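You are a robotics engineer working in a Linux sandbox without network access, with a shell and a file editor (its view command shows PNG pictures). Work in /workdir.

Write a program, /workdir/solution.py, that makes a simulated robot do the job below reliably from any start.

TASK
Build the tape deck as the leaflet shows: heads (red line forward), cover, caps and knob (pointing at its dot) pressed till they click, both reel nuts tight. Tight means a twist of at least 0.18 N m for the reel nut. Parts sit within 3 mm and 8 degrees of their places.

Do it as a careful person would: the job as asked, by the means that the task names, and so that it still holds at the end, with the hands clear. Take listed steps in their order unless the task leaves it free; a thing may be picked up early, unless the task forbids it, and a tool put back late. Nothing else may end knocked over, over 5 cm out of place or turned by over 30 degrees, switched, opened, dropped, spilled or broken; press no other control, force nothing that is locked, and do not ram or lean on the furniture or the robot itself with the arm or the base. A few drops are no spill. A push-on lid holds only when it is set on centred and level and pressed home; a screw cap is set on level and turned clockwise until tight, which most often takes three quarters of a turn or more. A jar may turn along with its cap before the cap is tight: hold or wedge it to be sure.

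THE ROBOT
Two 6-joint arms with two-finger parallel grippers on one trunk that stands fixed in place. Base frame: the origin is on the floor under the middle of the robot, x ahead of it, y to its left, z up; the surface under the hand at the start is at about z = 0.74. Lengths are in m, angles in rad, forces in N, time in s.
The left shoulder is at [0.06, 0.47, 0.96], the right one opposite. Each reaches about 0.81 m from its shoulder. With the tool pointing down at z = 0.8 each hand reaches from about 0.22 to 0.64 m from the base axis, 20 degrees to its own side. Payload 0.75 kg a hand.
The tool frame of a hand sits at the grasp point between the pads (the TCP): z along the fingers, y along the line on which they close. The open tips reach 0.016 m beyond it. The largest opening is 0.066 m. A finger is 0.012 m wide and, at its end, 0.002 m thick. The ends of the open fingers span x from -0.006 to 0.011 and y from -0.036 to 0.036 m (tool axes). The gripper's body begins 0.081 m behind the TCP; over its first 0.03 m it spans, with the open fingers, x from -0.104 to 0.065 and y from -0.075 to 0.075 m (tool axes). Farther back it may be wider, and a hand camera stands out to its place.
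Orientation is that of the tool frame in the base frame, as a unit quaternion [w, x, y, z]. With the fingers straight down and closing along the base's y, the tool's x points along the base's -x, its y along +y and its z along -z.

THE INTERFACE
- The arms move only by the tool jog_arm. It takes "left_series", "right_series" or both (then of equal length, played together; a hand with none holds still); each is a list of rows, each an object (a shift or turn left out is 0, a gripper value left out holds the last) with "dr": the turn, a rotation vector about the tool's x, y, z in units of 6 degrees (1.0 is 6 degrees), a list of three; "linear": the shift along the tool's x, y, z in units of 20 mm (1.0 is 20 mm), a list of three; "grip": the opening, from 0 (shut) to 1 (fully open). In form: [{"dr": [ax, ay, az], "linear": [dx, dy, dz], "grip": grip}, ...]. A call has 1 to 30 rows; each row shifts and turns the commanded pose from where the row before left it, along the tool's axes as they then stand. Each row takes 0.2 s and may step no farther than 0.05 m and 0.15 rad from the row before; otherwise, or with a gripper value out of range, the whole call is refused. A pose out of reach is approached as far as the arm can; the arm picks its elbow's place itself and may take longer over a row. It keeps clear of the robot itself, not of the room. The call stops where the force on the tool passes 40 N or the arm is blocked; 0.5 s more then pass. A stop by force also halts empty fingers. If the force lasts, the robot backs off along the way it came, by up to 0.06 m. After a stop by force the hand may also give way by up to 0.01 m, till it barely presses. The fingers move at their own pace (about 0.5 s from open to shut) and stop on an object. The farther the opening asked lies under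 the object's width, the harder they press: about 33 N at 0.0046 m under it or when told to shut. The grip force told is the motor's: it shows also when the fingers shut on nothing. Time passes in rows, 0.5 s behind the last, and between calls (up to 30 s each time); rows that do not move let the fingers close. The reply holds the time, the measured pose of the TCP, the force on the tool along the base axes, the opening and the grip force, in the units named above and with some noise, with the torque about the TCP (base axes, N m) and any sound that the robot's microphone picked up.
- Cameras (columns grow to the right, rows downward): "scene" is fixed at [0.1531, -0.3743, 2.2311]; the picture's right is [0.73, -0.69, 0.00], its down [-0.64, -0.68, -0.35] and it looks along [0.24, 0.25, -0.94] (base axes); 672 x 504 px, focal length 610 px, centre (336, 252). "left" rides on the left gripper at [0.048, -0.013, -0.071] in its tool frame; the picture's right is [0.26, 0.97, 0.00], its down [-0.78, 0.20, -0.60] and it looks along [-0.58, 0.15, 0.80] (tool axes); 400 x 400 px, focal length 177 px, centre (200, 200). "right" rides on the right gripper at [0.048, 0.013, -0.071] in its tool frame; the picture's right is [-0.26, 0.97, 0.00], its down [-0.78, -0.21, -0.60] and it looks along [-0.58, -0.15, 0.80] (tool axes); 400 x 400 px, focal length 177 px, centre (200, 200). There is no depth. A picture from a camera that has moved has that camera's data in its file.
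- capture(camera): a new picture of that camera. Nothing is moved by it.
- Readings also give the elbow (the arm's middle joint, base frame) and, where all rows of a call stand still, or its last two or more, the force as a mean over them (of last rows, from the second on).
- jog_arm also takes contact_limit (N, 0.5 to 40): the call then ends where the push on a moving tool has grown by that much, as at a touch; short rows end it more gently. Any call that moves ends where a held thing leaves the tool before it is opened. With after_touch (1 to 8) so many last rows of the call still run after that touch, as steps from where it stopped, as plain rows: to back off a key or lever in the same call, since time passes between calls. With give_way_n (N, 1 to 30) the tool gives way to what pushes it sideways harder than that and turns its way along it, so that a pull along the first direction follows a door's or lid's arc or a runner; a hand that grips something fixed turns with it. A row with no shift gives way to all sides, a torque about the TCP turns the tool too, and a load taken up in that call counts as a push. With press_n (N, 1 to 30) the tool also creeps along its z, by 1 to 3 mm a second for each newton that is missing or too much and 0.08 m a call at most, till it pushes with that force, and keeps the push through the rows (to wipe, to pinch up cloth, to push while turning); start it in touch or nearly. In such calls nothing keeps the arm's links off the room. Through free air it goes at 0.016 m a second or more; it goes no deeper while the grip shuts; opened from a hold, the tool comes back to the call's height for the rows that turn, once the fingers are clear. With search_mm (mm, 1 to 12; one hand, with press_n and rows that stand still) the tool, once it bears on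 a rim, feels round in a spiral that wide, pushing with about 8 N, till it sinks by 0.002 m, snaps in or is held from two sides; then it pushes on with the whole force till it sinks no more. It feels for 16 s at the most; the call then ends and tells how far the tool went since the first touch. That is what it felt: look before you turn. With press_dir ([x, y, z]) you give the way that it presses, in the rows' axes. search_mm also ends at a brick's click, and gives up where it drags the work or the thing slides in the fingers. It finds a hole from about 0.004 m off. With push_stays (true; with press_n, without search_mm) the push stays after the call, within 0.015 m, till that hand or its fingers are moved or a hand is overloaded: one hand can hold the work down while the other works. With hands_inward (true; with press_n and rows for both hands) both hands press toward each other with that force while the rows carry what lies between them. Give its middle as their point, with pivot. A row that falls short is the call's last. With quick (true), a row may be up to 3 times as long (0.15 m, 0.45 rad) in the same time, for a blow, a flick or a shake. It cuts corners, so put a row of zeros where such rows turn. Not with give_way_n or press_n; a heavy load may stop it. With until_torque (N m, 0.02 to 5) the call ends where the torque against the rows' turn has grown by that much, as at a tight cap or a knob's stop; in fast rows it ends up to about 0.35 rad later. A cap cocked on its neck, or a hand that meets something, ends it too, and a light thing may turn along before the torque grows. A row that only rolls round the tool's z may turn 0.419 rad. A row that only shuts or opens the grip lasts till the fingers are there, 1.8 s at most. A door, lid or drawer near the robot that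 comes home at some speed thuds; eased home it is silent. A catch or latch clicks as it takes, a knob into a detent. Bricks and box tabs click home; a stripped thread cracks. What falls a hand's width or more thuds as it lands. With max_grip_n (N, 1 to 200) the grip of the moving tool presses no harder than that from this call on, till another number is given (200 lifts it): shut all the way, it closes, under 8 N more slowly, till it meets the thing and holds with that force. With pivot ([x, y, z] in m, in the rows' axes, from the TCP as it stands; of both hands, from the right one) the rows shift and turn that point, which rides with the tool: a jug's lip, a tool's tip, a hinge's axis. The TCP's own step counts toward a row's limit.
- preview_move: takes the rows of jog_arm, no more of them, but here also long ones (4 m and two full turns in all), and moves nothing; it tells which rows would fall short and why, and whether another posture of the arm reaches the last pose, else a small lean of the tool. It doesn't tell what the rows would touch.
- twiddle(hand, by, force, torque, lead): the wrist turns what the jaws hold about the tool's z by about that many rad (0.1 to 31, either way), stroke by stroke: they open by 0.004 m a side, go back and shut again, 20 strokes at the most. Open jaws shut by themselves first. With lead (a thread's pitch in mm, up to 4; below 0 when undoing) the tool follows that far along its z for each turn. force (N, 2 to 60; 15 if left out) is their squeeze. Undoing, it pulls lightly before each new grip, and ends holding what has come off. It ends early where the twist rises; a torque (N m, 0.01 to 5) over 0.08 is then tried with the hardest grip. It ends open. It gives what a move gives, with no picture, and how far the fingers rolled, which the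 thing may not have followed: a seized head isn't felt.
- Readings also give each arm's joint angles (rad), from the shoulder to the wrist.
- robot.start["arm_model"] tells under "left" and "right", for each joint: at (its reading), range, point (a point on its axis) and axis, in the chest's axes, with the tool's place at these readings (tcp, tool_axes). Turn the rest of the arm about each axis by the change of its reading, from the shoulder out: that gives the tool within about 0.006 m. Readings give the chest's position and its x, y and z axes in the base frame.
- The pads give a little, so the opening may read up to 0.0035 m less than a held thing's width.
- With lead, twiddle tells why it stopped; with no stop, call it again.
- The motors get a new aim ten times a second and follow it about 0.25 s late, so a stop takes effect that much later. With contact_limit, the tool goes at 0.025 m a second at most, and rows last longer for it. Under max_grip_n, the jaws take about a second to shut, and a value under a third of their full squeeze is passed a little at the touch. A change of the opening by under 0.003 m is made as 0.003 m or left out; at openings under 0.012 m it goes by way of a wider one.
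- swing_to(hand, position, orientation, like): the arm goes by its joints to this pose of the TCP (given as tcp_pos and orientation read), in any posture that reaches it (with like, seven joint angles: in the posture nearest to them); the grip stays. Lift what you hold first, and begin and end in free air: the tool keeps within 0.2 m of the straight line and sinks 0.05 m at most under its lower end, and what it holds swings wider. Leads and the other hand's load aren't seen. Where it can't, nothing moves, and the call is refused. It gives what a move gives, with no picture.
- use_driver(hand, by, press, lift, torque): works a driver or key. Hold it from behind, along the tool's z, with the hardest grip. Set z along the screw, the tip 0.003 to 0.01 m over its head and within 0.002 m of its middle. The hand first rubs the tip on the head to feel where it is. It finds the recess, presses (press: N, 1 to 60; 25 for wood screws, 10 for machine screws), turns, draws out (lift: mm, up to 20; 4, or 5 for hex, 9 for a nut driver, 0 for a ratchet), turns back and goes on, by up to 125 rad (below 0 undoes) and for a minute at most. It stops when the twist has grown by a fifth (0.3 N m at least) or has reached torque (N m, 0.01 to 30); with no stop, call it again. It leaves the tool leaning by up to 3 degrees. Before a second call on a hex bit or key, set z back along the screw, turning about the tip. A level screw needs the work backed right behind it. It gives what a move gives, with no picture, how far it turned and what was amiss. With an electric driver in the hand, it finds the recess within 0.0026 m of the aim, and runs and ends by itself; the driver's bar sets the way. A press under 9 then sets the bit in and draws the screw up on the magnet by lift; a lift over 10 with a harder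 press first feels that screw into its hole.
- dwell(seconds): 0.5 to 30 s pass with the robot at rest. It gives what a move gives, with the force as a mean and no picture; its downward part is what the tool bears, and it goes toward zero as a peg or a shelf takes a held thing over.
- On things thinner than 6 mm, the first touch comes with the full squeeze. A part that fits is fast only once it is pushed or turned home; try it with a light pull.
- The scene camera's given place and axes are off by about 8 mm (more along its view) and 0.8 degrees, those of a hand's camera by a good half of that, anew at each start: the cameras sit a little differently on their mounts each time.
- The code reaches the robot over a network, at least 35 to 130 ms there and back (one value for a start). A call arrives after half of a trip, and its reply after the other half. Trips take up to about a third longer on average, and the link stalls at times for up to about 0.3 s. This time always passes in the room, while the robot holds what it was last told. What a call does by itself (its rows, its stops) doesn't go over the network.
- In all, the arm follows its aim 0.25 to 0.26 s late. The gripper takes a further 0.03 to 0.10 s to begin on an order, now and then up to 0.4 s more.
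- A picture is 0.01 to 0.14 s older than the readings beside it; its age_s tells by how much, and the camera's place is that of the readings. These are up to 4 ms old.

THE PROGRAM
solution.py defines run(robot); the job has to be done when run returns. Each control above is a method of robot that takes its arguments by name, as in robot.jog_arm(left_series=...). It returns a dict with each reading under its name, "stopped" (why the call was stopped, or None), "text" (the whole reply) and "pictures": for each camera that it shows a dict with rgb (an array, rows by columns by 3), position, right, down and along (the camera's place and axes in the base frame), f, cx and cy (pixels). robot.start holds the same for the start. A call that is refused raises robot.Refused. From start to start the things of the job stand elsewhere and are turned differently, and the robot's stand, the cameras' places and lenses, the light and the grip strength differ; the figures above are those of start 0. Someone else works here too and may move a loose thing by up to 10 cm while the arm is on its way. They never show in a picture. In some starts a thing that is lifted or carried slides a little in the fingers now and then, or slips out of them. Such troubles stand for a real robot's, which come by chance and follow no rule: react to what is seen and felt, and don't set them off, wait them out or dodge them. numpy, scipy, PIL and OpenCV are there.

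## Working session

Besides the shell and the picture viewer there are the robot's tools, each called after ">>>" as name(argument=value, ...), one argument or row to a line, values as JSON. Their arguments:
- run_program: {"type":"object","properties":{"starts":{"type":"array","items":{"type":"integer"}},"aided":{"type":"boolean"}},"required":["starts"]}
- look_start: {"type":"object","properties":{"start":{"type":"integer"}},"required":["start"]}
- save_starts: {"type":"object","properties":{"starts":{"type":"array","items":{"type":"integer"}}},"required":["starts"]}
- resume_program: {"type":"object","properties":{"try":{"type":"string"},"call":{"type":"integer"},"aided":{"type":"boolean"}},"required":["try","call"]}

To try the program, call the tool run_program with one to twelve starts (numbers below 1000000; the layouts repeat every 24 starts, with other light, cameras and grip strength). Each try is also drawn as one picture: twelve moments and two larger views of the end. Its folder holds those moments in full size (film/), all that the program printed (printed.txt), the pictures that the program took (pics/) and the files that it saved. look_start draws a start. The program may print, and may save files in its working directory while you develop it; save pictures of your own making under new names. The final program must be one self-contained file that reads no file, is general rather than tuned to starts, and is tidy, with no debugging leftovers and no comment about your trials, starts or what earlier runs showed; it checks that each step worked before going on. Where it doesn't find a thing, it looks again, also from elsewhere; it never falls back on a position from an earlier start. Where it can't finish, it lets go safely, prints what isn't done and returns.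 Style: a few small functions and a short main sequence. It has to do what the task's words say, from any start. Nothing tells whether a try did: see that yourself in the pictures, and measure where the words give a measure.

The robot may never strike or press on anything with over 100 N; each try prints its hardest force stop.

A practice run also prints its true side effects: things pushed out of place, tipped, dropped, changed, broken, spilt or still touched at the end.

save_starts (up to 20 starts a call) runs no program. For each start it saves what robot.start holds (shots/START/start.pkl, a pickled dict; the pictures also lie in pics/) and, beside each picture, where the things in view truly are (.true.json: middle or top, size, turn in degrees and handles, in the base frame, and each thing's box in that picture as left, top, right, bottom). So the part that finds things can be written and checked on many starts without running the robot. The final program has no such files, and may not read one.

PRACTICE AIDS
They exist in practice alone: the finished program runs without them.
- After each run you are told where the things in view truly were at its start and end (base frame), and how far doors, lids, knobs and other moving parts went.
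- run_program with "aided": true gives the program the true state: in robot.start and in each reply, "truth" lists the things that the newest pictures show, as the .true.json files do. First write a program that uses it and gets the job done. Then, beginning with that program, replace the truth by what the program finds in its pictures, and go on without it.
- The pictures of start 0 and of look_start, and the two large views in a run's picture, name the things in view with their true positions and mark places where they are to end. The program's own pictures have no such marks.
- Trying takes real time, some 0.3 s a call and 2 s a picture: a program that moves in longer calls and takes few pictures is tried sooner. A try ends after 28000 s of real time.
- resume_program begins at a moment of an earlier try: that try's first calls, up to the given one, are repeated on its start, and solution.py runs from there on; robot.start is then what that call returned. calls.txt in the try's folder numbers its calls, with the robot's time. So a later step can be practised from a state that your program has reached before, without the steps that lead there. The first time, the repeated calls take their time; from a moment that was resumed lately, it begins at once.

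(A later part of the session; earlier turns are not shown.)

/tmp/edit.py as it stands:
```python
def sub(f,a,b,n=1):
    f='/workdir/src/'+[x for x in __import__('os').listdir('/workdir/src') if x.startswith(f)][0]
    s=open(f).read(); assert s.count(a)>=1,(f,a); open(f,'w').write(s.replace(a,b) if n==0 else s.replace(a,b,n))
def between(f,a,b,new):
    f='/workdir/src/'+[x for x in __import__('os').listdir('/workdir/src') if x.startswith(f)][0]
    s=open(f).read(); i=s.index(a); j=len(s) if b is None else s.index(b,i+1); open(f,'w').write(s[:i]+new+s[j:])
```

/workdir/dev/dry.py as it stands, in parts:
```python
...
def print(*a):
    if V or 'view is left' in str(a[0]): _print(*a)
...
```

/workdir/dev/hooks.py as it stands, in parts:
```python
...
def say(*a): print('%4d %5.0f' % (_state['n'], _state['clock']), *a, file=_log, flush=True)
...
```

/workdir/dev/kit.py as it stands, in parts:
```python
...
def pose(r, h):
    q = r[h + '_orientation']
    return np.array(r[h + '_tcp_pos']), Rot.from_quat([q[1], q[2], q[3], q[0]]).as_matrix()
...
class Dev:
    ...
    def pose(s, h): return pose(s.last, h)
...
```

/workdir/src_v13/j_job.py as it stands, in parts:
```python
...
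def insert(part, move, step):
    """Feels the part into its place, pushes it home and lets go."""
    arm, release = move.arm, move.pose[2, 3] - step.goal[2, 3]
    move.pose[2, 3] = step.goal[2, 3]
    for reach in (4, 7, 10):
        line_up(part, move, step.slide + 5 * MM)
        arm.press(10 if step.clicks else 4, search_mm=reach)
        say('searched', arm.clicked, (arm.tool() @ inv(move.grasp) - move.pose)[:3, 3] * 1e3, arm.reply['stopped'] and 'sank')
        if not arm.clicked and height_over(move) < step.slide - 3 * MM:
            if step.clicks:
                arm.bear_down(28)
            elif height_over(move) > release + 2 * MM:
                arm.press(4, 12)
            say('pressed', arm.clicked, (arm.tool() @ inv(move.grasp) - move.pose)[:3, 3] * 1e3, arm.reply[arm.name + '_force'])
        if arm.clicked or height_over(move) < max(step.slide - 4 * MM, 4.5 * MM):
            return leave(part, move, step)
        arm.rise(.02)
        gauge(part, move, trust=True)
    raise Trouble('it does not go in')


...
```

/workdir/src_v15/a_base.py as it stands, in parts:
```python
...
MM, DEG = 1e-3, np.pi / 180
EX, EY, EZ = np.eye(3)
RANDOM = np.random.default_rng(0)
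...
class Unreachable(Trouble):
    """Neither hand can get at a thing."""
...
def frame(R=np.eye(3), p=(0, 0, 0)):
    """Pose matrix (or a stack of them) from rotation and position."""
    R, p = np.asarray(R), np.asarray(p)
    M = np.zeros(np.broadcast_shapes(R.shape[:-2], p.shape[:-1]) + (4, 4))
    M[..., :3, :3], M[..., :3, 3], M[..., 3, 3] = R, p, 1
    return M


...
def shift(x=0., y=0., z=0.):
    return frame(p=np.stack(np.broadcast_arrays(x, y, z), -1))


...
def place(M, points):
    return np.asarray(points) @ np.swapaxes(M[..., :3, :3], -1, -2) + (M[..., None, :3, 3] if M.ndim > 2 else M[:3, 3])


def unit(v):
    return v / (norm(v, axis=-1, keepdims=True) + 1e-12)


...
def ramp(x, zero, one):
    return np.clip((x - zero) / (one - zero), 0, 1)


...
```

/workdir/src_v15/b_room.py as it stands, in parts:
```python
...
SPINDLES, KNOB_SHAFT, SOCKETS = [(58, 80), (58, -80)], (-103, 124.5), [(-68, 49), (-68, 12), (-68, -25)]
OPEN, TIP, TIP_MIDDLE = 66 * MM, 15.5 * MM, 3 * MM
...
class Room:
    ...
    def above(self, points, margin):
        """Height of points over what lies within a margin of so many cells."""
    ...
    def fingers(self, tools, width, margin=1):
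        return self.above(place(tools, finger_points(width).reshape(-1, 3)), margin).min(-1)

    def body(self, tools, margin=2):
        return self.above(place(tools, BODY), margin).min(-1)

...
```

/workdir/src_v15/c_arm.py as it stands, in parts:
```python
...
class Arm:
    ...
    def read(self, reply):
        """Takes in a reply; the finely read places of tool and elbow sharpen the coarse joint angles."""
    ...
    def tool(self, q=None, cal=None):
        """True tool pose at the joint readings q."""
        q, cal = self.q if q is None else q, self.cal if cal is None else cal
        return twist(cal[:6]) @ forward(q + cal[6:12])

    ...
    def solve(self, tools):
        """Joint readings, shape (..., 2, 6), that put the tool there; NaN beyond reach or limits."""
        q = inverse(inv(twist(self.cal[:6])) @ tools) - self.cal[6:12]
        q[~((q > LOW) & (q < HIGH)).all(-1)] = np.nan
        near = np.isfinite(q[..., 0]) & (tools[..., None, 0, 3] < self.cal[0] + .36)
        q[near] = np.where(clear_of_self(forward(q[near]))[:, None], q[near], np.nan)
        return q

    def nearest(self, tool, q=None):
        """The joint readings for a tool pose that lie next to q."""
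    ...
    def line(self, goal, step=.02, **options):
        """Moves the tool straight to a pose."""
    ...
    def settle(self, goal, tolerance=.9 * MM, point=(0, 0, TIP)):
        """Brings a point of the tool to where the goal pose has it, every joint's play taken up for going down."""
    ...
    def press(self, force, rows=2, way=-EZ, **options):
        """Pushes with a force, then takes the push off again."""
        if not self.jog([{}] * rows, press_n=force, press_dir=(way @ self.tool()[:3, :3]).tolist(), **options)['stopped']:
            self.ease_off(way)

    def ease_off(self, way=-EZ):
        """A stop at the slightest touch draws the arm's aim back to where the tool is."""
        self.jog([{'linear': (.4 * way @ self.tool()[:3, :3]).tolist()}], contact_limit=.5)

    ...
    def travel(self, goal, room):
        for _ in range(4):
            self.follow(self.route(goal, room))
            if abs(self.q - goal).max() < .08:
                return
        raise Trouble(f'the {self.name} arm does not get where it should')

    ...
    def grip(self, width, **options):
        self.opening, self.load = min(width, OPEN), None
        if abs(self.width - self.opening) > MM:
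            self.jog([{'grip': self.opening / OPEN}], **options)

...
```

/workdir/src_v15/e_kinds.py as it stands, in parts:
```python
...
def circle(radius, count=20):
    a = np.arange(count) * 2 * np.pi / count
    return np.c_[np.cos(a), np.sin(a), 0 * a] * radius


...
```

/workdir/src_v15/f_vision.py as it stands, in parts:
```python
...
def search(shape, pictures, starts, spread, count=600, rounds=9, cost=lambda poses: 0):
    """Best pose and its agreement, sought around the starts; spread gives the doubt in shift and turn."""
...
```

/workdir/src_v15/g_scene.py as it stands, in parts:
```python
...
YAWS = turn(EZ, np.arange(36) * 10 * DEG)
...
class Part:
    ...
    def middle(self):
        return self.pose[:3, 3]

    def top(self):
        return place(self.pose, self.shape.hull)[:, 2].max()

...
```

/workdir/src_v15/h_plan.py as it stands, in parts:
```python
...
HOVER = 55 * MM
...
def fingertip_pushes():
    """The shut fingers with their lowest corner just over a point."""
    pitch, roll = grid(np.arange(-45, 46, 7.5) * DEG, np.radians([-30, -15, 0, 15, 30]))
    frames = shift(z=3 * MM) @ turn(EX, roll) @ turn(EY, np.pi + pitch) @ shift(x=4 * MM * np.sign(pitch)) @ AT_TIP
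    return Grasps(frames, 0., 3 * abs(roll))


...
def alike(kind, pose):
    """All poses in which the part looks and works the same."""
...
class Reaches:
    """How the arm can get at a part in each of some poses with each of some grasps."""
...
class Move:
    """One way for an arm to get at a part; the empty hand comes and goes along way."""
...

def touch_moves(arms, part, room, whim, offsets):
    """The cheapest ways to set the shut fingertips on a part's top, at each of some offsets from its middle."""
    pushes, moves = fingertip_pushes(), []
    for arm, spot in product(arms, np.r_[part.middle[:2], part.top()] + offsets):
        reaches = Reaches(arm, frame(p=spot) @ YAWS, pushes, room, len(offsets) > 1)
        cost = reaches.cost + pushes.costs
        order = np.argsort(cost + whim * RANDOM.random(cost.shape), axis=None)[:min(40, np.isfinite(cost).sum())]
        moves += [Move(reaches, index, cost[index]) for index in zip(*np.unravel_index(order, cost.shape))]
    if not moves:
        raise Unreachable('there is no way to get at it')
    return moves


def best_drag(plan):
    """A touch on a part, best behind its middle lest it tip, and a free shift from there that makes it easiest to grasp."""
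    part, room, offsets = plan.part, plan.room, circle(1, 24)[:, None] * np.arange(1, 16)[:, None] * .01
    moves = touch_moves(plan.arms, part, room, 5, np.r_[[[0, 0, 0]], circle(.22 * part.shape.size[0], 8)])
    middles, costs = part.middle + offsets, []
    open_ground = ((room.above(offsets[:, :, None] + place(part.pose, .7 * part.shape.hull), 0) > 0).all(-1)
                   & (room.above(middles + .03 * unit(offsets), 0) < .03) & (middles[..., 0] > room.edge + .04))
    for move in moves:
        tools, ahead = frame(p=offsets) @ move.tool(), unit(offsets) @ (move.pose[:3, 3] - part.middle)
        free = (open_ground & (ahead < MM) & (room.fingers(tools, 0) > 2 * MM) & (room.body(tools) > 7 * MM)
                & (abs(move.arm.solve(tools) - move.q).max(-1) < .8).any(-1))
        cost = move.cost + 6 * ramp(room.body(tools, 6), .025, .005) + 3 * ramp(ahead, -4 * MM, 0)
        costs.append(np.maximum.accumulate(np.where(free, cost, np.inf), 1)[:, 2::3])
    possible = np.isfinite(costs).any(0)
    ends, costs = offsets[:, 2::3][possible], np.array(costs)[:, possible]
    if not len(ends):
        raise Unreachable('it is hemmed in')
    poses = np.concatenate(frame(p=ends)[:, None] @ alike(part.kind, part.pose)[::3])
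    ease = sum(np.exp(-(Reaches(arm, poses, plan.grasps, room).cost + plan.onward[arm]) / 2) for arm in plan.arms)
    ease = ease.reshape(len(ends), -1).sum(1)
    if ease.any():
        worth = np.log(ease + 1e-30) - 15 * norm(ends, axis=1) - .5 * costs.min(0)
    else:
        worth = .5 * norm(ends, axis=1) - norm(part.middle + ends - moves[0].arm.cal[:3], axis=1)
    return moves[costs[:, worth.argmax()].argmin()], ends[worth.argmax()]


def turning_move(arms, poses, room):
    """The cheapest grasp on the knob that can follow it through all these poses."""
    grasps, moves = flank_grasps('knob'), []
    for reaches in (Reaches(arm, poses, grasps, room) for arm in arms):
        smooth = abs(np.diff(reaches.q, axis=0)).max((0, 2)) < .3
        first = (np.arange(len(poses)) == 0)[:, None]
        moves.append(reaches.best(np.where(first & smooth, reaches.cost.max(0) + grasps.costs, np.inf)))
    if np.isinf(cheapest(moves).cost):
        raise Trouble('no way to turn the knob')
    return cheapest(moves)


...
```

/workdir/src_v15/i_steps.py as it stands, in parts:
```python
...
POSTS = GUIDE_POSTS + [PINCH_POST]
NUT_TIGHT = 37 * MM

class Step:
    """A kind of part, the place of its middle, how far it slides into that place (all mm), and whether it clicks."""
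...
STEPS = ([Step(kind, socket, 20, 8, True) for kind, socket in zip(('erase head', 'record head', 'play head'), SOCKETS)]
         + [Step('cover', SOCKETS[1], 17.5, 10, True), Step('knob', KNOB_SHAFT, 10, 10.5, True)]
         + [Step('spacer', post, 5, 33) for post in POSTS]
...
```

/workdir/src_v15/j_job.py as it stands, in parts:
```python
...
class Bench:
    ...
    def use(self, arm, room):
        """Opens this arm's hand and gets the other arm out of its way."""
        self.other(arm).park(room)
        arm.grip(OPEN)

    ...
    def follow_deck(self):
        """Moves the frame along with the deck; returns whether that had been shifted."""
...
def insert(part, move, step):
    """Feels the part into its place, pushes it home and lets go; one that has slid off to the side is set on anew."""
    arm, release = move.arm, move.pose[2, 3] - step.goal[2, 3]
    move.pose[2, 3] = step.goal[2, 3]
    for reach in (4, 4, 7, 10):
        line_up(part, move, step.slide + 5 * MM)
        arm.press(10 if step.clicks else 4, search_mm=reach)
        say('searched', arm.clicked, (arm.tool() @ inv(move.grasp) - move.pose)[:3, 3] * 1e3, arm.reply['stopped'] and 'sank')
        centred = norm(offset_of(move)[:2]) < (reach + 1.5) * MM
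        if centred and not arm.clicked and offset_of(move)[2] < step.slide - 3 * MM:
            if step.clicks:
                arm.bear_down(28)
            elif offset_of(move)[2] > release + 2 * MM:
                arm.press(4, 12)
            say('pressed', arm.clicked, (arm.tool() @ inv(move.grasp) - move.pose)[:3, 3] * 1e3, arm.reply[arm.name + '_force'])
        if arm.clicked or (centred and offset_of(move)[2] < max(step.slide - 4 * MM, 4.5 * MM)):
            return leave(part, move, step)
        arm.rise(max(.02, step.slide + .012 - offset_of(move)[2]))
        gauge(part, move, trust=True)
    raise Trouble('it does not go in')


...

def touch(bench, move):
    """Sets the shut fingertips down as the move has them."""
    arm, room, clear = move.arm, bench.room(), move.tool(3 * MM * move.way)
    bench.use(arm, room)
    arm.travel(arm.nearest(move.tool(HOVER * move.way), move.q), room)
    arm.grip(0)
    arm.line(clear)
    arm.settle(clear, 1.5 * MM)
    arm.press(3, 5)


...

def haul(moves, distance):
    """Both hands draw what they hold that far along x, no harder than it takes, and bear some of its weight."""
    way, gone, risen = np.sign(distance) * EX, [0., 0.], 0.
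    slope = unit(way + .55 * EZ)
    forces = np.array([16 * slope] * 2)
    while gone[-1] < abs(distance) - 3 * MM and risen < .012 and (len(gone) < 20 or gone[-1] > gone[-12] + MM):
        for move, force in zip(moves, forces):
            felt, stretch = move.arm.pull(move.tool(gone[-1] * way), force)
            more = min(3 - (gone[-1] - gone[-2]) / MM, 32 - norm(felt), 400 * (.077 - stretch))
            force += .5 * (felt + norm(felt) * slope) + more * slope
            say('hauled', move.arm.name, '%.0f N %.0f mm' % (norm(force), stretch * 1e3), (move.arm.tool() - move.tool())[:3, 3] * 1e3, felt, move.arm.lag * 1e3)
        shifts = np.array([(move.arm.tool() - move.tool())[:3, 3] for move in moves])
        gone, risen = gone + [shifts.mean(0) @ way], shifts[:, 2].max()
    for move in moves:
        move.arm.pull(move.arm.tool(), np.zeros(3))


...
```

```bash
cd /workdir && for d in runs/0[34]*_start{16,40,64,88,112,136,160}; do [ -f $d/dev.txt ] && { echo "== $d"; awk '/=====/{on=($4==0)} on' $d/dev.txt | grep -E "inspected erase|drag left|drag right|TROUBLE|FAILED|move |pressed" | sed -E 's/ +/ /g; s/\[ /[/g; s/ \]/]/g; s/inspected erase head \[[^]]*\] ->//' | cut -c1-150 | head -14; }; done 2>/dev/null | grep -v "^$" | head -90; cat runs/045_start160/printed.txt | head -5
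```

```text
== runs/046_start16
 73 137  erase head [144.08 231.94 -64.5] up [0. -1. 0.] score 1.44
 73 137 drag left tool z [0.43 -0.25 -0.87] x [-0.75 0.43 -0.5] at [3.42 3.42 10.] by [-25.98 -15. 0.] cost 1.5
 97 192  erase head [125.51 197.92 -61.57] up [0.14 -0.08 -0.99] score 1.20
 97 192 drag left tool z [0.47 -0.39 -0.79] x [-0.61 0.51 -0.61] at [3.42 -3.42 18.8] by [-21.21 21.21 0.] cost 1.3
 122 252  erase head [96.72 225.31 -64.5] up [0. 0. -1.] score 1.47
 122 252 drag left tool z [0.47 -0.17 -0.87] x [0.81 -0.3 0.5] at [-3.42 3.42 18.] by [25.98 -15. 0.] cost 0.3
 146 311  erase head [96.96 225.96 -64.09] up [-0.03 0.01 -1.] score 1.43
 146 311 drag left tool z [0.25 -0.43 -0.87] x [0.43 -0.75 0.5] at [-3.42 3.42 18.17] by [25.98 -15. 0.] cost 0.3
 169 358  erase head [99.35 226.83 -62.54] up [0.14 -0.14 -0.98] score 1.22
 169 358 drag left tool z [0.32 -0.38 -0.87] x [0.56 -0.66 0.5] at [4.84 0. 19.05] by [-51.96 -30. 0.] cost 0.3
 195 419  erase head [38.85 190.87 -64.5] up [0. 0. -1.] score 1.42
 195 419 drag left tool z [0.13 -0.36 -0.92] x [0.32 -0.87 0.38] at [0. -4.84 18.] by [-15.53 57.96 0.] cost 0.2
 220 478  erase head [35.04 229.98 -64.5] up [0. 0. -1.] score -0.28
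 234 507  erase head [38.74 191.71 -64.5] up [0. 0. -1.] score 1.38
== runs/030_start88
== runs/036_start88
== runs/037_start88
== runs/038_start112
 72 116  erase head [145.28 231.58 -64.5] up [0. -1. 0.] score 1.25
 72 116 drag left tool z [0.43 -0.25 -0.87] x [-0.75 0.43 -0.5] at [3.42 3.42 10.] by [-25.98 -15. 0.] cost 1.6
 100 206  erase head [118.12 208.42 -64.5] up [0. -1. 0.] score 1.39
 100 206 move left tool z [0.49 -0.11 -0.87] x [-0.84 0.2 -0.5] way [0. 0. 1.] cost 13.4
 130 270  erase head [-115.62 150.01 10.] up [0. -1. 0.] score 1.27
 130 270 move right tool z [0.02 0.64 -0.77] x [0.02 0.77 0.64] way [0. 0. 1.] cost 2.4
 151 331 pressed True [-0.34 2.23 -2.39] [-0.7, -2.8, 2.6]
== runs/039_start112
== runs/040_start112
== runs/042_start136
 72 129  erase head [145.08 231.78 -64.5] up [0. -1. 0.] score 1.45
 72 129 drag left tool z [0.43 -0.25 -0.87] x [-0.75 0.43 -0.5] at [3.42 3.42 10.] by [-25.98 -15. 0.] cost 1.6
 98 184  erase head [121.62 213.22 -64.5] up [0. -1. 0.] score 1.41
 98 184 move left tool z [0.49 -0.07 -0.87] x [0.86 -0.12 0.5] way [0. 0. 1.] cost 12.5
 127 240  erase head [-114.71 149.82 10.] up [0. -1. 0.] score 1.26
 127 240 move right tool z [0. 0.64 -0.77] x [0.01 0.77 0.64] way [0. 0. 1.] cost 2.4
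 149 295 pressed True [-0.45 0.41 0.27] [-0.5, -1.1, 2.7]
== runs/043_start136
== runs/046_start136
 72 135  erase head [145.4 231.68 -64.5] up [0. -1. 0.] score 1.43
 72 135 drag left tool z [0.57 -0.21 -0.79] x [0.75 -0.27 0.61] at [3.42 -3.42 10.] by [-115.91 31.06 0.] cost 0.9
 102 207  erase head [17.97 267.1 -64.5] up [0. 0. -1.] score -0.37
 117 235  erase head [195.94 174.98 -64.5] up [0. -1. 0.] score 1.55
 127 257  erase head [195.87 174.69 -64.5] up [0. -1. 0.] score 1.54
 214 381  erase head [212.27 191.25 -64.5] up [0. -1. 0.] score 1.50
 303 502  erase head [227.69 211.07 -64.5] up [0. -1. 0.] score 1.41
 303 502 TROUBLE there is no way to get at it
 316 532  erase head [227.73 211.18 -64.5] up [0. -1. 0.] score 1.41
 316 532 TROUBLE there is no way to get at it
 329 562  erase head [227.81 210.92 -64.5] up [0. -1. 0.] score 1.42
 329 562 TROUBLE there is no way to get at it
 361 642  play head [66.44 248.87 -64.5] up [0. -1. 0.] score 1.70
 370 659  erase head [142.27 -106.02 -63.15] up [0.46 0.2 -0.86] score 0.26
The erase head is fitted.
The record head is fitted.
The play head is fitted.
The cover is fitted.
The knob is fitted.
```

>>> look_start(
  start=16,
)

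```text
clock: 0.0
left_tcp_pos: [0.3502, 0.2288, 1.0201]
left_orientation: [-0.008, 0.001, 1.0, 0.007]
left_force: [-0.6, 0.0, 0.2]
left_ft_torque: [-0.04, 0.03, 0.0]
left_gripper_width: 0.0661
left_grip_force: 0.1
left_joint angles: [0.695, 0.08, 0.0, 1.606, -0.002, 1.477, 0.691]
left_elbow: [0.124, 0.4169, 1.254]
right_tcp_pos: [0.3347, -0.1102, 0.9836]
right_orientation: [-0.007, -0.003, 1.0, -0.009]
right_force: [0.8, 0.1, -0.5]
right_ft_torque: [0.0, 0.0, 0.01]
right_gripper_width: 0.0661
right_grip_force: 0.1
right_joint angles: [0.918, 0.353, 0.0, 1.344, 0.002, 1.466, 0.911]
right_elbow: [0.1569, -0.343, 1.2209]
chest position: [-0.0001, -0.0002, 0.9601]
chest axes: [[1.0, -0.0002, 0.0], [0.0002, 1.0, 0.0], [0.0, 0.0, 1.0]]
pictures: runs/047_start16/pics/000_scene.png, runs/047_start16/pics/000_right.png, runs/047_start16/pics/000_left.png
```

View /workdir/runs/046_start16/film.png

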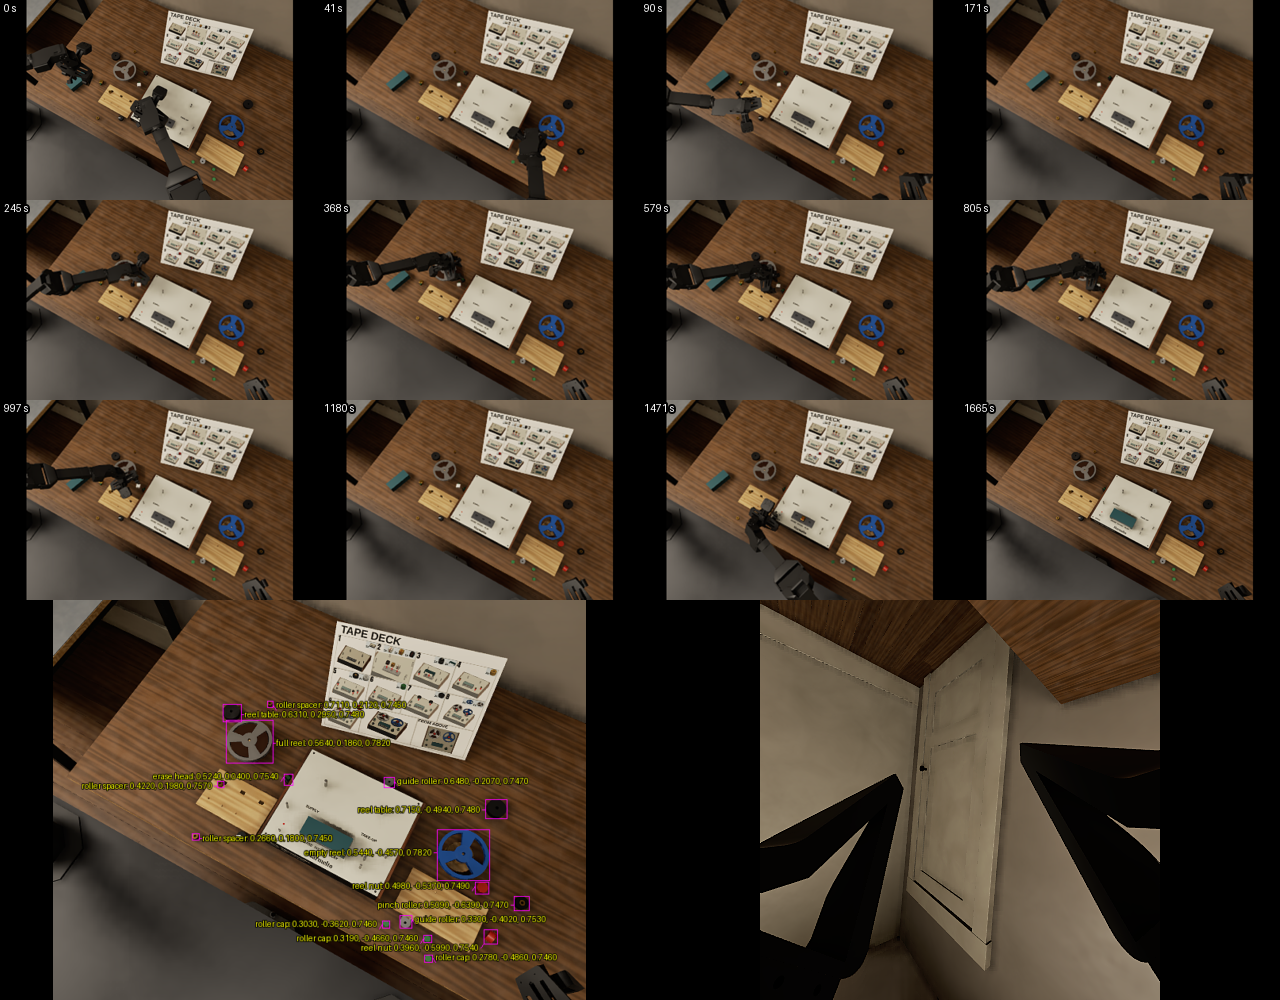

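```bash
cd /workdir && cat > dev/t_drags.py <<'E'
import glob,re,numpy as np,collections
num=lambda s:np.array([float(x) for x in s.split()])
seat=collections.defaultdict(list)
for d in sorted(glob.glob('runs/0[34]*_start*')):
    if int(d[5:8])<34: continue
    try: L=open(d+'/dev.txt').read().split('\n')
    except: continue
    last=None; step=None; ex=None
    for i,l in enumerate(L):
        m=re.search(r'===== (\d+) (.*)',l)
        if m or 'END' in l:
            if ex is not None and step: seat[step].append(ex)
            step=m and (int(m[1]),m[2]); ex=None
        m=re.search(r'examined .* \[(.*)\] score',l)
        if m: ex=num(m[1])
        m=re.search(r'-> (.*) \[(.*)\] up \[(.*)\] score (.*)',l)
        if m: last=(m[1],num(m[2]),num(m[3]))
        m=re.search(r'drag (left|right).* by \[(.*)\] cost',l)
        if m:
            nxt=None
            for k in L[i+1:]:
                n=re.search(r'-> (.*) \[(.*)\] up \[(.*)\] score (.*)',k)
                if n and n[1]==last[0] and float(n[4])>.6: nxt=(num(n[2]),num(n[3])); break
            if d.endswith('046_start16') and i>60: continue
            print(d[5:].replace('_start',' '),last[0],last[1].round().astype(int),'up',last[2].round(1),'plan',num(m[2])[:2].round().astype(int),'got',nxt and (nxt[0]-last[1])[:2].round().astype(int),nxt and nxt[1].round(1))
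for k in sorted(seat):
    a=np.array(seat[k]); a=a[abs(a[:,:2]).max(1)<3]
    print(k,len(a),np.median(a[:,[0,1,2,5]],0).round(2),a[:,:2].std(0).round(2))
E
python3 dev/t_drags.py
```

```text
036 88 guide roller [175 -58 -68] up [0. 0. 1.] plan [   0 -150] got [   7 -157] [0. 0. 1.]
038 107 guide roller [ 161 -239  -68] up [0. 0. 1.] plan [-8 29] got [-2 48] [0. 0. 1.]
038 110 record head [176 313 -64] up [ 0. -1.  0.] plan [21 21] got [1 1] [ 0.9  0.  -0.3]
038 110 record head [175 313 -64] up [ 0. -1.  0.] plan [ 0 90] got [ 4 25] [ 0. -1.  0.]
038 112 erase head [145 232 -64] up [ 0. -1.  0.] plan [-26 -15] got [-27 -23] [ 0. -1.  0.]
038 119 guide roller [ 133 -211  -68] up [0. 0. 1.] plan [-26  15] got [-25  18] [0. 0. 1.]
038 119 guide roller [ 120 -199  -68] up [0. 0. 1.] plan [-120    0] got [-112    1] [0. 0. 1.]
040 112 reel nut [ 92 -59   9] up [ 0.  0. -1.] plan [ 42 -42] got [133 -20] [0. 0. 1.]
041 131 guide roller [ 160 -239  -68] up [0. 0. 1.] plan [ 0 30] got [3 2] [-0.  0.  1.]
041 131 guide roller [ 163 -237  -68] up [-0.  0.  1.] plan [ 0 30] got [4 5] [0. 0. 1.]
041 131 guide roller [ 167 -232  -68] up [0. 0. 1.] plan [ 0 30] got [ 5 35] [0. 0. 1.]
042 134 record head [175 313 -64] up [ 0. -1.  0.] plan [21 21] got [1 0] [ 0.  -1.  -0.2]
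042 134 record head [176 312 -66] up [ 0.  -1.  -0.2] plan [30 52] got [-5 20] [-1. -0.  0.]
042 134 record head [171 332 -64] up [-1. -0.  0.] plan [ 0 90] got [  2 100] [-1. -0.  0.]
042 136 erase head [145 232 -64] up [ 0. -1.  0.] plan [-26 -15] got [-23 -19] [ 0. -1.  0.]
042 140 cover [-179   71  -57] up [0. 0. 1.] plan [-15 -26] got [-16 -32] [0. 0. 1.]
042 140 guide roller [ 134 -211  -68] up [0. 0. 1.] plan [30  0] got [25  3] [0. 0. 1.]
042 143 guide roller [ 172 -196  -68] up [0. 0. 1.] plan [15 26] got [6 3] [0. 0. 1.]
042 143 cap [-80 -88  23] up [0.1 0.4 0.9] plan [26 15] got [6 6] [ 0.1  1.  -0. ]
042 143 cap [-74 -82   9] up [ 0.1  1.  -0. ] plan [30  0] got None None
044 155 guide roller [ 161 -239  -68] up [0. 0. 1.] plan [ 0 30] got [5 8] [0. 0. 1.]
044 155 guide roller [ 166 -231  -68] up [0. 0. 1.] plan [ 0 30] got [ 2 37] [0. 0. 1.]
046 136 erase head [145 232 -64] up [ 0. -1.  0.] plan [-116   31] got [ 51 -57] [ 0. -1.  0.]
046 16 erase head [144 232 -64] up [ 0. -1.  0.] plan [-26 -15] got [-19 -34] [ 0.1 -0.1 -1. ]
046 16 erase head [126 198 -62] up [ 0.1 -0.1 -1. ] plan [-21  21] got [-29  27] [ 0.  0. -1.]
046 16 erase head [ 97 225 -64] up [ 0.  0. -1.] plan [ 26 -15] got [0 1] [-0.  0. -1.]
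046 16 erase head [ 97 226 -64] up [-0.  0. -1.] plan [ 26 -15] got [2 1] [ 0.1 -0.1 -1. ]
046 16 erase head [ 99 227 -63] up [ 0.1 -0.1 -1. ] plan [-52 -30] got [-60 -36] [ 0.  0. -1.]
046 16 erase head [ 39 191 -64] up [ 0.  0. -1.] plan [-16  58] got [0 1] [ 0.  0. -1.]
046 16 erase head [ 39 192 -64] up [ 0.  0. -1.] plan [-15  26] got [-1  2] [ 0.3  0.  -1. ]
046 16 erase head [ 37 193 -63] up [ 0.3  0.  -1. ] plan [-15  26] got [ 3 -1] [ 0.1  0.  -1. ]
(0, 'erase head') 49 [-0.19 -0.17  0.46  0.1 ] [0.51 0.75]
(1, 'record head') 52 [-0.15  0.19  0.7   1.21] [0.61 0.73]
(2, 'play head') 52 [0.22 0.14 0.96 1.48] [0.44 0.74]
(3, 'cover') 52 [0.7  0.65 0.5  0.04] [0.53 0.55]
(4, 'knob') 40 [-0.    0.46  0.41 -1.12] [0.51 0.38]
(5, 'spacer') 46 [ 0.5  -0.33  0.63  0.  ] [0.57 0.41]
(6, 'spacer') 46 [ 0.48 -0.29  0.47  0.  ] [0.42 0.43]
(7, 'spacer') 39 [ 0.4  -0.05  0.72  0.  ] [0.38 0.44]
(8, 'guide roller') 44 [0.12 0.18 0.44 0.  ] [0.79 0.53]
(9, 'guide roller') 40 [ 0.32 -0.08  0.6   0.  ] [0.62 0.45]
(10, 'pinch roller') 40 [0.57 0.05 0.35 0.  ] [0.54 0.4 ]
(11, 'cap') 40 [0.03 0.39 0.46 0.  ] [0.63 0.39]
(12, 'cap') 40 [0.2  0.16 0.54 0.  ] [0.41 0.35]
(13, 'cap') 39 [0.22 0.46 0.42 0.  ] [0.34 0.31]
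(14, 'reel table') 41 [ 0.36 -0.27  0.18  0.  ] [0.5  0.51]
(15, 'reel table') 40 [0.62 0.14 0.2  0.  ] [0.44 0.53]
(16, 'full reel') 41 [ 9.000e-02 -7.000e-02  1.600e-01  9.103e+01] [0.46 0.46]
(17, 'empty reel') 40 [ 1.02 -0.1  -0.19 51.46] [0.46 0.63]
(18, 'reel nut') 40 [ 0.64  0.29 -6.03  0.  ] [0.42 0.68]
(19, 'reel nut') 41 [ 0.32  0.45 -7.47  0.  ] [0.38 0.49]
```

```bash
cd /workdir && cat dev/edit.py && sed -n 40,89p src/b_room.py && sed -n '/^def orient/,$p' src/f_vision.py | head -40
```

```text
def sub(f,a,b,n=1):
    f='/workdir/src/'+[x for x in __import__('os').listdir('/workdir/src') if x.startswith(f)][0]
    s=open(f).read(); assert s.count(a)>=1,(f,a); open(f,'w').write(s.replace(a,b) if n==0 else s.replace(a,b,n))
def between(f,a,b,new):
    f='/workdir/src/'+[x for x in __import__('os').listdir('/workdir/src') if x.startswith(f)][0]
    s=open(f).read(); i=s.index(a); j=len(s) if b is None else s.index(b,i+1); open(f,'w').write(s[:i]+new+s[j:])
    return ((column > .11 ** 2) & (platform > .014 ** 2)).all(-1)


class Room:
    """Height maps of all that the gripper must keep off."""
    CELL, HALF = 1.5 * MM, np.array([.6, .85])

    def __init__(self, solids, roofs=(), edge=TABLE_EDGE):
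        """Solids are point sets, taken as their outlines from above at their greatest height; roofs have room below."""
        self.roofs, self.edge, heights = roofs, edge, np.full(np.int32(2 * self.HALF / self.CELL), TABLE, np.float32)
        for points in sorted(solids, key=lambda P: P[:, 2].max()):
            outline = cv2.convexHull(np.int32(((points[:, :2] + self.HALF) / self.CELL)[:, ::-1] * 16 - 8))
            cv2.fillConvexPoly(heights, outline, float(points[:, 2].max()), cv2.LINE_8, 4)
        self.maps = {k: cv2.dilate(heights, np.ones((2 * k + 1,) * 2)) for k in (0, 1, 2, 6)}

    def above(self, points, margin):
        """Height of points over what lies within a margin of so many cells."""
        x, y, z = (np.float32(points[..., k]) for k in range(3))
        heights = self.maps[margin]
        i, j = (np.clip(np.int32((a + np.float32(half)) / self.CELL), 0, n - 1) for a, half, n in zip((x, y), self.HALF, heights.shape))
        free = z - heights.take(i * heights.shape[1] + j)
        for (a, b, level), radius, half in self.roofs:
            under = (x - a) ** 2 + (y - b) ** 2 < (radius + margin * self.CELL) ** 2
            free[under] = np.minimum(free[under], abs(z[under] - level) - half)
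        return free

    def fingers(self, tools, width, margin=1):
        return self.above(place(tools, finger_points(width).reshape(-1, 3)), margin).min(-1)

    def body(self, tools, margin=2):
        return self.above(place(tools, BODY), margin).min(-1)

    def clearance(self, tools, width, load=None):
        """Least height of the gripper (and of the points it carries) over things, for each tool pose."""
        free = np.minimum(self.fingers(tools, width), self.body(tools))
        return free if load is None else np.minimum(free, self.above(place(tools, load), 1).min(-1))


def block(xs, ys, top):
    return box_points(xs, ys, (top - 1, top))


def disc(x, y, radius, top):
    a = np.arange(16) * np.pi / 8
    return np.c_[x + radius * np.cos(a), y + radius * np.sin(a), np.full(16, top)] * MM


DECK = ([block((-135, 135), (-170, 170), 0), block((-88, -48), (-46, 70), 10), disc(*CAPSTAN, 4, 25),
         disc(*KNOB_SHAFT, 3, 12)] + [disc(*p, 3, 33) for p in GUIDE_POSTS + [PINCH_POST]]
        + [disc(*p, 4, 37) for p in SPINDLES])
def orient(kind, pose, pictures):
    """The pose turned till the knob's pointer, the cover's open front, a head's red line or a blind hole lies where it is seen."""
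    if kind == 'knob':
        spins = turn(EZ, np.arange(360) * DEG)
        poses = pose @ np.r_[spins, turn(EX, np.pi) @ spins]
        shown = stripe_shown(pictures, poses, (3, 0, 9.3), (11, 0, 9.3), EZ, [0, .2], 2)
        shown = gaussian_filter1d(shown.reshape(2, -1), 5, mode='wrap').ravel()
    elif kind == 'cover':
        poses, face = pose @ turn(EZ, [0, np.pi]), np.stack(grid([-24], np.linspace(-45, 45, 12), np.linspace(-12, 9, 6)), -1)
        shown = weighed([(t[:, 0] - .05, weight) for t, weight in (tones(p, poses, face[None], -EX, [1, -1]) for p in pictures)])
    elif kind.endswith('head'):
        poses = pose @ turn(EZ, np.arange(4) * np.pi / 2)
        shown = (stripe_shown(pictures, poses, (-9.5, 0, 10), (-3, 0, 10), EZ, [.35, -.35], 6)
                 + stripe_shown(pictures, poses, (-11, 0, -6), (-11, 0, 8), -EX, [.35, -.35], 6))
    elif kind in ONE_WAY_UP:
        poses, (width, _, height) = pose @ turn(EX, [0, np.pi]), SHAPES[kind].size / MM
        rings = np.r_[[circle(.35 * width, 8)], circle(1, 8) + np.r_[[0 * EZ], circle(1.5, 6)][:, None]] - height / 2 * EZ
        least = .22 + .6 * ramp(poses[:, 2, 2], 0, -1)
        shown = weighed([(t[:, 0] - t[:, 1:].min(1) - least, weight) for t, weight in (tones(p, poses, rings, -EZ, [1, 1]) for p in pictures)])
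    else:
        return pose
    say('orient', kind, shown.argmax(), '%.2f %.2f' % (shown.max(), shown[0]))
    return poses[shown.argmax()] if shown.max() - np.median(shown) > .05 else pose
```

```bash
cd /workdir && python3 - <<'E'
exec(open('/workdir/dev/edit.py').read())
sub('i_', "Step('cover', SOCKETS[1], 17.5, 10, True)", "Step('cover', COVER_SEAT, 17.5, 10, True)")
sub('i_', "NUT_TIGHT = 37 * MM", "COVER_SEAT, NUT_TIGHT = (-67.3, 12.6), 37 * MM")
sub('j_', '''    """Feels the part into its place, pushes it home and lets go; one that has slid off to the side is set on anew."""''',
 '''    """Feels the part into its place, pushes it home and lets go.

    One that has slid off to the side is set on anew, but for the long cover, which would swing round in the fingers.
    """''')
sub('j_', "if arm.clicked or (centred and offset_of", "if arm.clicked or part.kind == 'cover' or (centred and offset_of")
between('h_', "def touch_moves", "def turning_move", '''def touch_moves(arms, part, room, whim, offsets):
    """The cheapest ways to set the shut fingertips down at each of some offsets from the middle of a part's top."""
    pushes, moves = fingertip_pushes(), []
    for arm, spot in product(arms, np.r_[part.middle[:2], part.top()] + offsets):
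        reaches = Reaches(arm, frame(p=spot) @ YAWS, pushes, room, len(offsets) > 1)
        cost = reaches.cost + pushes.costs
        order = np.argsort(cost + whim * RANDOM.random(cost.shape), axis=None)[:min(40, np.isfinite(cost).sum())]
        moves += [Move(reaches, index, cost[index]) for index in zip(*np.unravel_index(order, cost.shape))]
    if not moves:
        raise Unreachable('there is no way to get at it')
    return moves


def drag_touches(plan, whole_room):
    """Ways to set the shut fingertips on a part, or down beside it."""
    part = plan.part
    moves = touch_moves(plan.arms, part, plan.room, 5, np.r_[[[0, 0, 0]], circle(.22 * part.shape.size[0], 8)])
    hull, around = place(part.pose, part.shape.hull) - part.middle, circle(1, 24)
    for gap in (.012, .024):
        spots = around * ((around @ hull.T).max(1)[:, None] + gap) + (2 * MM - np.ptp(hull[:, 2])) * EZ
        with suppress(Unreachable):
            moves += touch_moves(plan.arms, part, whole_room, 5, spots)
    return moves


def run_up(part, move, ways):
    """How far the fingertips go along each of some ways before they meet the part."""
    return np.maximum((ways @ (place(part.pose, part.shape.hull) - move.pose[:3, 3]).T).min(-1) - 5 * MM, 0)


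def drag_costs(plan, move, offsets):
    """What it costs to shift the part by each offset from one touch: best from behind it, worst from its middle, where it may tip."""
    part, room, ways = plan.part, plan.room, unit(offsets[:, 0])
    costs, spot = np.full(offsets.shape[:2], np.inf), move.pose[:3, 3] - part.middle
    i = (ways @ spot < MM) & (abs(np.cross(ways, spot)[:, 2]) < .23 * part.shape.size[0])
    tools = frame(p=offsets[i] + (ways[i] * run_up(part, move, ways[i])[:, None])[:, None]) @ move.tool()
    free = ((room.fingers(tools, 0) > 2 * MM) & (room.body(tools) > 7 * MM)
            & (abs(move.arm.solve(tools) - move.q).max(-1) < .8).any(-1))
    cost = move.cost + 6 * ramp(room.body(tools, 6), .025, .005) + 3 * ramp(ways[i] @ spot, -4 * MM, 0)[:, None] + 3 * (spot[2] > 0)
    costs[i] = np.where(free, cost, np.inf)
    return costs


def best_drag(plan, whole_room):
    """A touch, and a free shift of the part from there that makes it easiest to grasp."""
    part, room, offsets = plan.part, plan.room, circle(1, 24)[:, None] * np.arange(1, 16)[:, None] * .01
    moves, middles = drag_touches(plan, whole_room), part.middle + offsets
    open_ground = ((room.above(offsets[:, :, None] + place(part.pose, .7 * part.shape.hull), 0) > 0).all(-1)
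                   & (room.above(middles + .03 * unit(offsets), 0) < .03) & (middles[..., 0] > room.edge + .04))
    costs = np.maximum.accumulate(np.where(open_ground, [drag_costs(plan, move, offsets) for move in moves], np.inf), 2)[..., 2::3]
    possible = np.isfinite(costs).any(0)
    ends, costs = offsets[:, 2::3][possible], costs[:, possible]
    if not len(ends):
        raise Unreachable('it is hemmed in')
    poses = np.concatenate(frame(p=ends)[:, None] @ alike(part.kind, part.pose)[::3])
    ease = sum(np.exp(-(Reaches(arm, poses, plan.grasps, room).cost + plan.onward[arm]) / 2) for arm in plan.arms)
    ease = ease.reshape(len(ends), -1).sum(1)
    if ease.any():
        worth = np.log(ease + 1e-30) - 15 * norm(ends, axis=1) - .5 * costs.min(0)
    else:
        worth = .5 * norm(ends, axis=1) - norm(part.middle + ends - moves[0].arm.cal[:3], axis=1)
    return moves[costs[:, worth.argmax()].argmin()], ends[worth.argmax()]


''')
between('j_', "def touch(bench", "def haul", '''def poise(bench, move):
    """Brings the shut fingertips to just short of where the move has them."""
    arm, room, clear = move.arm, bench.room(), move.tool(3 * MM * move.way)
    bench.use(arm, room)
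    arm.travel(arm.nearest(move.tool(HOVER * move.way), move.q), room)
    arm.grip(0)
    arm.line(clear)
    arm.settle(clear, 1.5 * MM)


def draw_along(arm, offset):
    """Presses the fingertips on what is under them and draws it along, bit by bit; returns how far they went."""
    arm.press(3, 5)
    start, way = arm.tool(), unit(offset)
    gone = np.zeros(3)
    for _ in range(12):
        ahead = frame(p=way * min(gone @ way + .028, norm(offset) + .012)) @ start
        arm.line(ahead, step=.004, press_n=5, press_dir=(-start[2, :3]).tolist())
        gone = place(arm.tool(), TIP * EZ) - place(start, TIP * EZ)
        say('dragged', gone * 1e3, arm.reply[arm.name + '_force'], arm.reply[arm.name + '_ft_torque'])
        if gone @ way > norm(offset) - 5 * MM or gone[2] < -5 * MM:
            break
    arm.ease_off()
    return gone


def drag(bench, part, plan):
    """Brings a part that cannot be grasped into the open, with the shut fingertips behind it or on its top."""
    move, offset = best_drag(plan, bench.room())
    say('drag', move.arm.name, 'tool z', move.tool()[:3, 2], 'x', move.tool()[:3, 0], 'at', (move.pose[:3, 3] - part.middle) * 1e3, 'by', offset * 1e3, 'cost %.1f' % move.cost)
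    poise(bench, move)
    if move.pose[2, 3] > part.middle[2]:
        offset = draw_along(move.arm, offset)
    else:
        move.arm.line(move.tool())
        move.arm.line(move.tool(offset + unit(offset) * run_up(part, move, unit(offset))), step=.004)
        say('shoved', (move.arm.tool() - move.tool())[:3, 3] * 1e3, move.arm.force)
    move.arm.line(frame(p=HOVER * move.way) @ move.arm.tool())
    part.pose = shift(*offset[:2]) @ part.pose
    bench.follow_deck()


''')
sub('j_', """    touch(bench, move)
    move.arm.bear_down""", """    poise(bench, move)
    move.arm.press(3, 5)
    move.arm.bear_down""")
E
grep -n "touch(" src/*.py; sed -n 1,60p dev/off.py; ls dev/cramp*.py; sed -n 1,40p dev/cramp2.py
```

```text
import numpy as np, pickle, json, cv2, glob
from PIL import Image
exec(open('/workdir/dev/kit.py').read())
def cam(p): return np.array(p['position']), np.array([p['right'], p['down'], p['along']]).T
def back(p, uv, z):
    c, R = cam(p); d = R @ np.array([(uv[0] - p['cx']) / p['f'], (uv[1] - p['cy']) / p['f'], 1]); return c + d * (z - c[2]) / d[2]
def proj(p, X):
    c, R = cam(p); Y = (np.atleast_2d(X) - c) @ R; return Y[:, :2] / Y[:, 2:] * p['f'] + [p['cx'], p['cy']]
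def start(s): return pickle.load(open(f'/workdir/shots/{s}/start.pkl', 'rb'))
def load(run): return pickle.load(open(glob.glob(f'/workdir/runs/{run:03d}_*/log.pkl')[0], 'rb'))
def shots(log): return [(k.get('tag'), k['camera'], r['pictures'][k['camera']], k.get('state')) for n, k, r in log if n == 'capture']
def montage(ims, cols, name, scale=1):
    ims = [cv2.resize(np.asarray(i), None, fx=scale, fy=scale, interpolation=cv2.INTER_CUBIC) if scale != 1 else np.asarray(i) for i in ims]
    h = max(i.shape[0] for i in ims); w = max(i.shape[1] for i in ims)
    W = np.zeros((h * ((len(ims) + cols - 1) // cols), w * cols, 3), np.uint8)
    for k, i in enumerate(ims): W[k // cols * h:k // cols * h + i.shape[0], k % cols * w:k % cols * w + i.shape[1]] = i
    Image.fromarray(W).save(name)
dev/cramp.py
dev/cramp2.py
exec(open('/workdir/dev/cramp.py').read().split("if __name__")[0])
def rough(part,n=60000):
    shape=part.shape
    if shape.is_round:
        a=RANDOM.uniform(0,2*np.pi,n); normals=np.c_[np.cos(a),np.sin(a),0*a]; normals[::5]=EZ
    else: normals=np.r_[np.eye(3),-np.eye(3)][RANDOM.integers(6,size=n)]
    normals=normals@part.pose[:3,:3].T
    y=unit(normals+RANDOM.normal(size=(n,3))*ROLL*RANDOM.random((n,1)))
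    z=RANDOM.normal(size=(n,3)); z[:,2]=-abs(z[:,2])*1.5; z=unit(z-y*(z*y).sum(1)[:,None]); x=np.cross(y,z)
    R=np.stack([x,y,z],-1); hull=place(part.pose,shape.hull)-part.middle
    off=np.c_[RANDOM.uniform(-5,5,n),np.zeros(n),RANDOM.uniform(-4,7,n)]*MM
    tools=frame(R,part.middle)@frame(p=off)@AT_TIP
    width=2*abs(y@hull[:8 if not shape.is_round else None].T).max(1)
    return tools,width,angle_between(y,normals),off
for c in CASES:
    b,p=case(*c); room=b.room(p); out=[]
    for arm in b.arms:
        r=Reaches(arm,alike(p.kind,p.pose),flank_grasps(p.kind),room,p.shape.hull); out.append(int(np.isfinite(r.cost).sum()))
    s=''
    for ROLL in (0,.3):
      tools,width,roll,off=rough(p)
      for arm in b.arms:
        q=arm.solve(tools); i=np.nonzero(np.isfinite(q[...,0]).any(1)&(roll<.5))[0]; best=[]
        free=np.full(len(tools),-1.)
        for w in np.unique(np.ceil(width[i]*1e3)):
            j=i[np.ceil(width[i]*1e3)==w]; free[j]=np.minimum(room.fingers(tools[j],w*MM+4*MM,1),room.body(tools[j],1))
        k=np.nonzero(free>.5*MM)[0]
        s+=' | %s %d'%(arm.name[0],len(k))
        if len(k): j=k[np.argmin(roll[k]+20*abs(off[k,0])-20*off[k,2])]; s+=' tilt %.0f roll %.0f off %s'%(np.degrees(np.arccos(-tools[j,2,2])),np.degrees(roll[j]),np.int32(off[j]*1e3))
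    print(c,p.kind,out,s,flush=True)
```

```bash
cd /workdir && sed -n 1,30p dev/cramp.py; cat dev/kit.py | head -30
```

```text
exec(open('/workdir/dev/o.py').read())
CASES=[(71,14,221),(55,6,291),(59,27,208),(62,175,312),(65,18,298),(68,132,-211),(71,132,-211),(59,160,-240),(51,173,-95),(65,166,-36),(62,194,109),(71,-143,210),(63,-91,184),(62,-47,285),(59,13,-407),(66,12,-424)]
def case(s,x,y):
    b=bench_of(s); p=min([p for p in b.parts if p.kind not in FIXTURES],key=lambda p:norm(p.middle[:2]-np.array([x,y])*MM)); return b,p
def draw(s,x,y,cell=.0008,half=.12):
    b,p=case(s,x,y); room=b.room(p); c=p.middle
    X,Y=np.meshgrid(np.arange(c[0]+half,c[0]-half,-cell),np.arange(c[1]+half,c[1]-half,-cell),indexing='ij')
    h=-room.above(np.stack([X,Y,0*X+TABLE],-1),0) if not room.roofs else None
    roofs,room.roofs=room.roofs,[]; h=-room.above(np.stack([X,Y,0*X+TABLE],-1),0)
    im=cv2.applyColorMap(np.uint8(np.clip(h/.11*255,0,255)),cv2.COLORMAP_JET)[...,::-1].copy()
    px=lambda P:np.int32(np.c_[(c[1]+half-P[:,1])/cell,(c[0]+half-P[:,0])/cell])
    for m,r,_ in roofs: cv2.polylines(im,[px(m+circle(r,60))],True,(255,255,255))
    cv2.polylines(im,[cv2.convexHull(px(place(p.pose,p.shape.hull)))],True,(255,0,255),2)
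    for a in b.arms:
        d=unit((a.cal[:3]-c)*[1,1,0]); cv2.line(im,*map(tuple,px(np.array([c+d*.09,c+d*.115])).tolist()),(255,255,255),2)
        cv2.putText(im,'%d'%(1e3*norm((a.cal[:3]-c)[:2])),tuple(px(np.array([c+d*.08]))[0].tolist()),0,.4,(255,255,255),1)
    cv2.putText(im,'%d %s up %s'%(s,p.kind,np.round(p.pose[2,:3],1)),(3,15),0,.42,(255,255,255),1); return im
if __name__=='__main__': montage([draw(*c) for c in CASES],4)
import numpy as np, pickle, time
from scipy.spatial.transform import Rotation as Rot
np.set_printoptions(precision=4, suppress=True, linewidth=200)
def rv(v): return Rot.from_rotvec(v).as_matrix()
def lg(R): return Rot.from_matrix(R).as_rotvec()
def unit(v): v = np.asarray(v, float); return v / np.linalg.norm(v)
def pose(r, h):
    q = r[h + '_orientation']
    return np.array(r[h + '_tcp_pos']), Rot.from_quat([q[1], q[2], q[3], q[0]]).as_matrix()
def quat(R):
    q = Rot.from_matrix(R).as_quat(); return [float(q[3]), float(q[0]), float(q[1]), float(q[2])]
DOWN = np.diag([-1., 1, -1])
SH = {'left': np.array([.06, .47, .96]), 'right': np.array([.06, -.47, .96])}
def tool(az, tilt, roll=0):
    """fingers lean outwards along azimuth az by tilt (deg)"""
    return rv([0, 0, np.radians(az)]) @ rv([0, -np.radians(tilt), 0]) @ DOWN @ rv([0, 0, np.radians(roll)])
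def azim(h, p): return np.degrees(np.arctan2(p[1] - SH[h][1], p[0] - SH[h][0]))
class Dev:
    def __init__(s, robot):
        s.r = robot; s.last = robot.start; s.log = [('start', {}, robot.start)]
        s.cmd = {h: pose(robot.start, h) for h in SH}
    def call(s, name, **k):
        r = getattr(s.r, name)(**k); s.log.append((name, k, r))
        if 'clock' in r: s.last = r
        return r
    def pose(s, h): return pose(s.last, h)
    def swing(s, h, p, R, like=None):
        k = dict(hand=h, position=[float(x) for x in p], orientation=quat(R))
        if like is not None: k['like'] = [float(x) for x in like]
        try: r = s.call('swing_to', **k)
```

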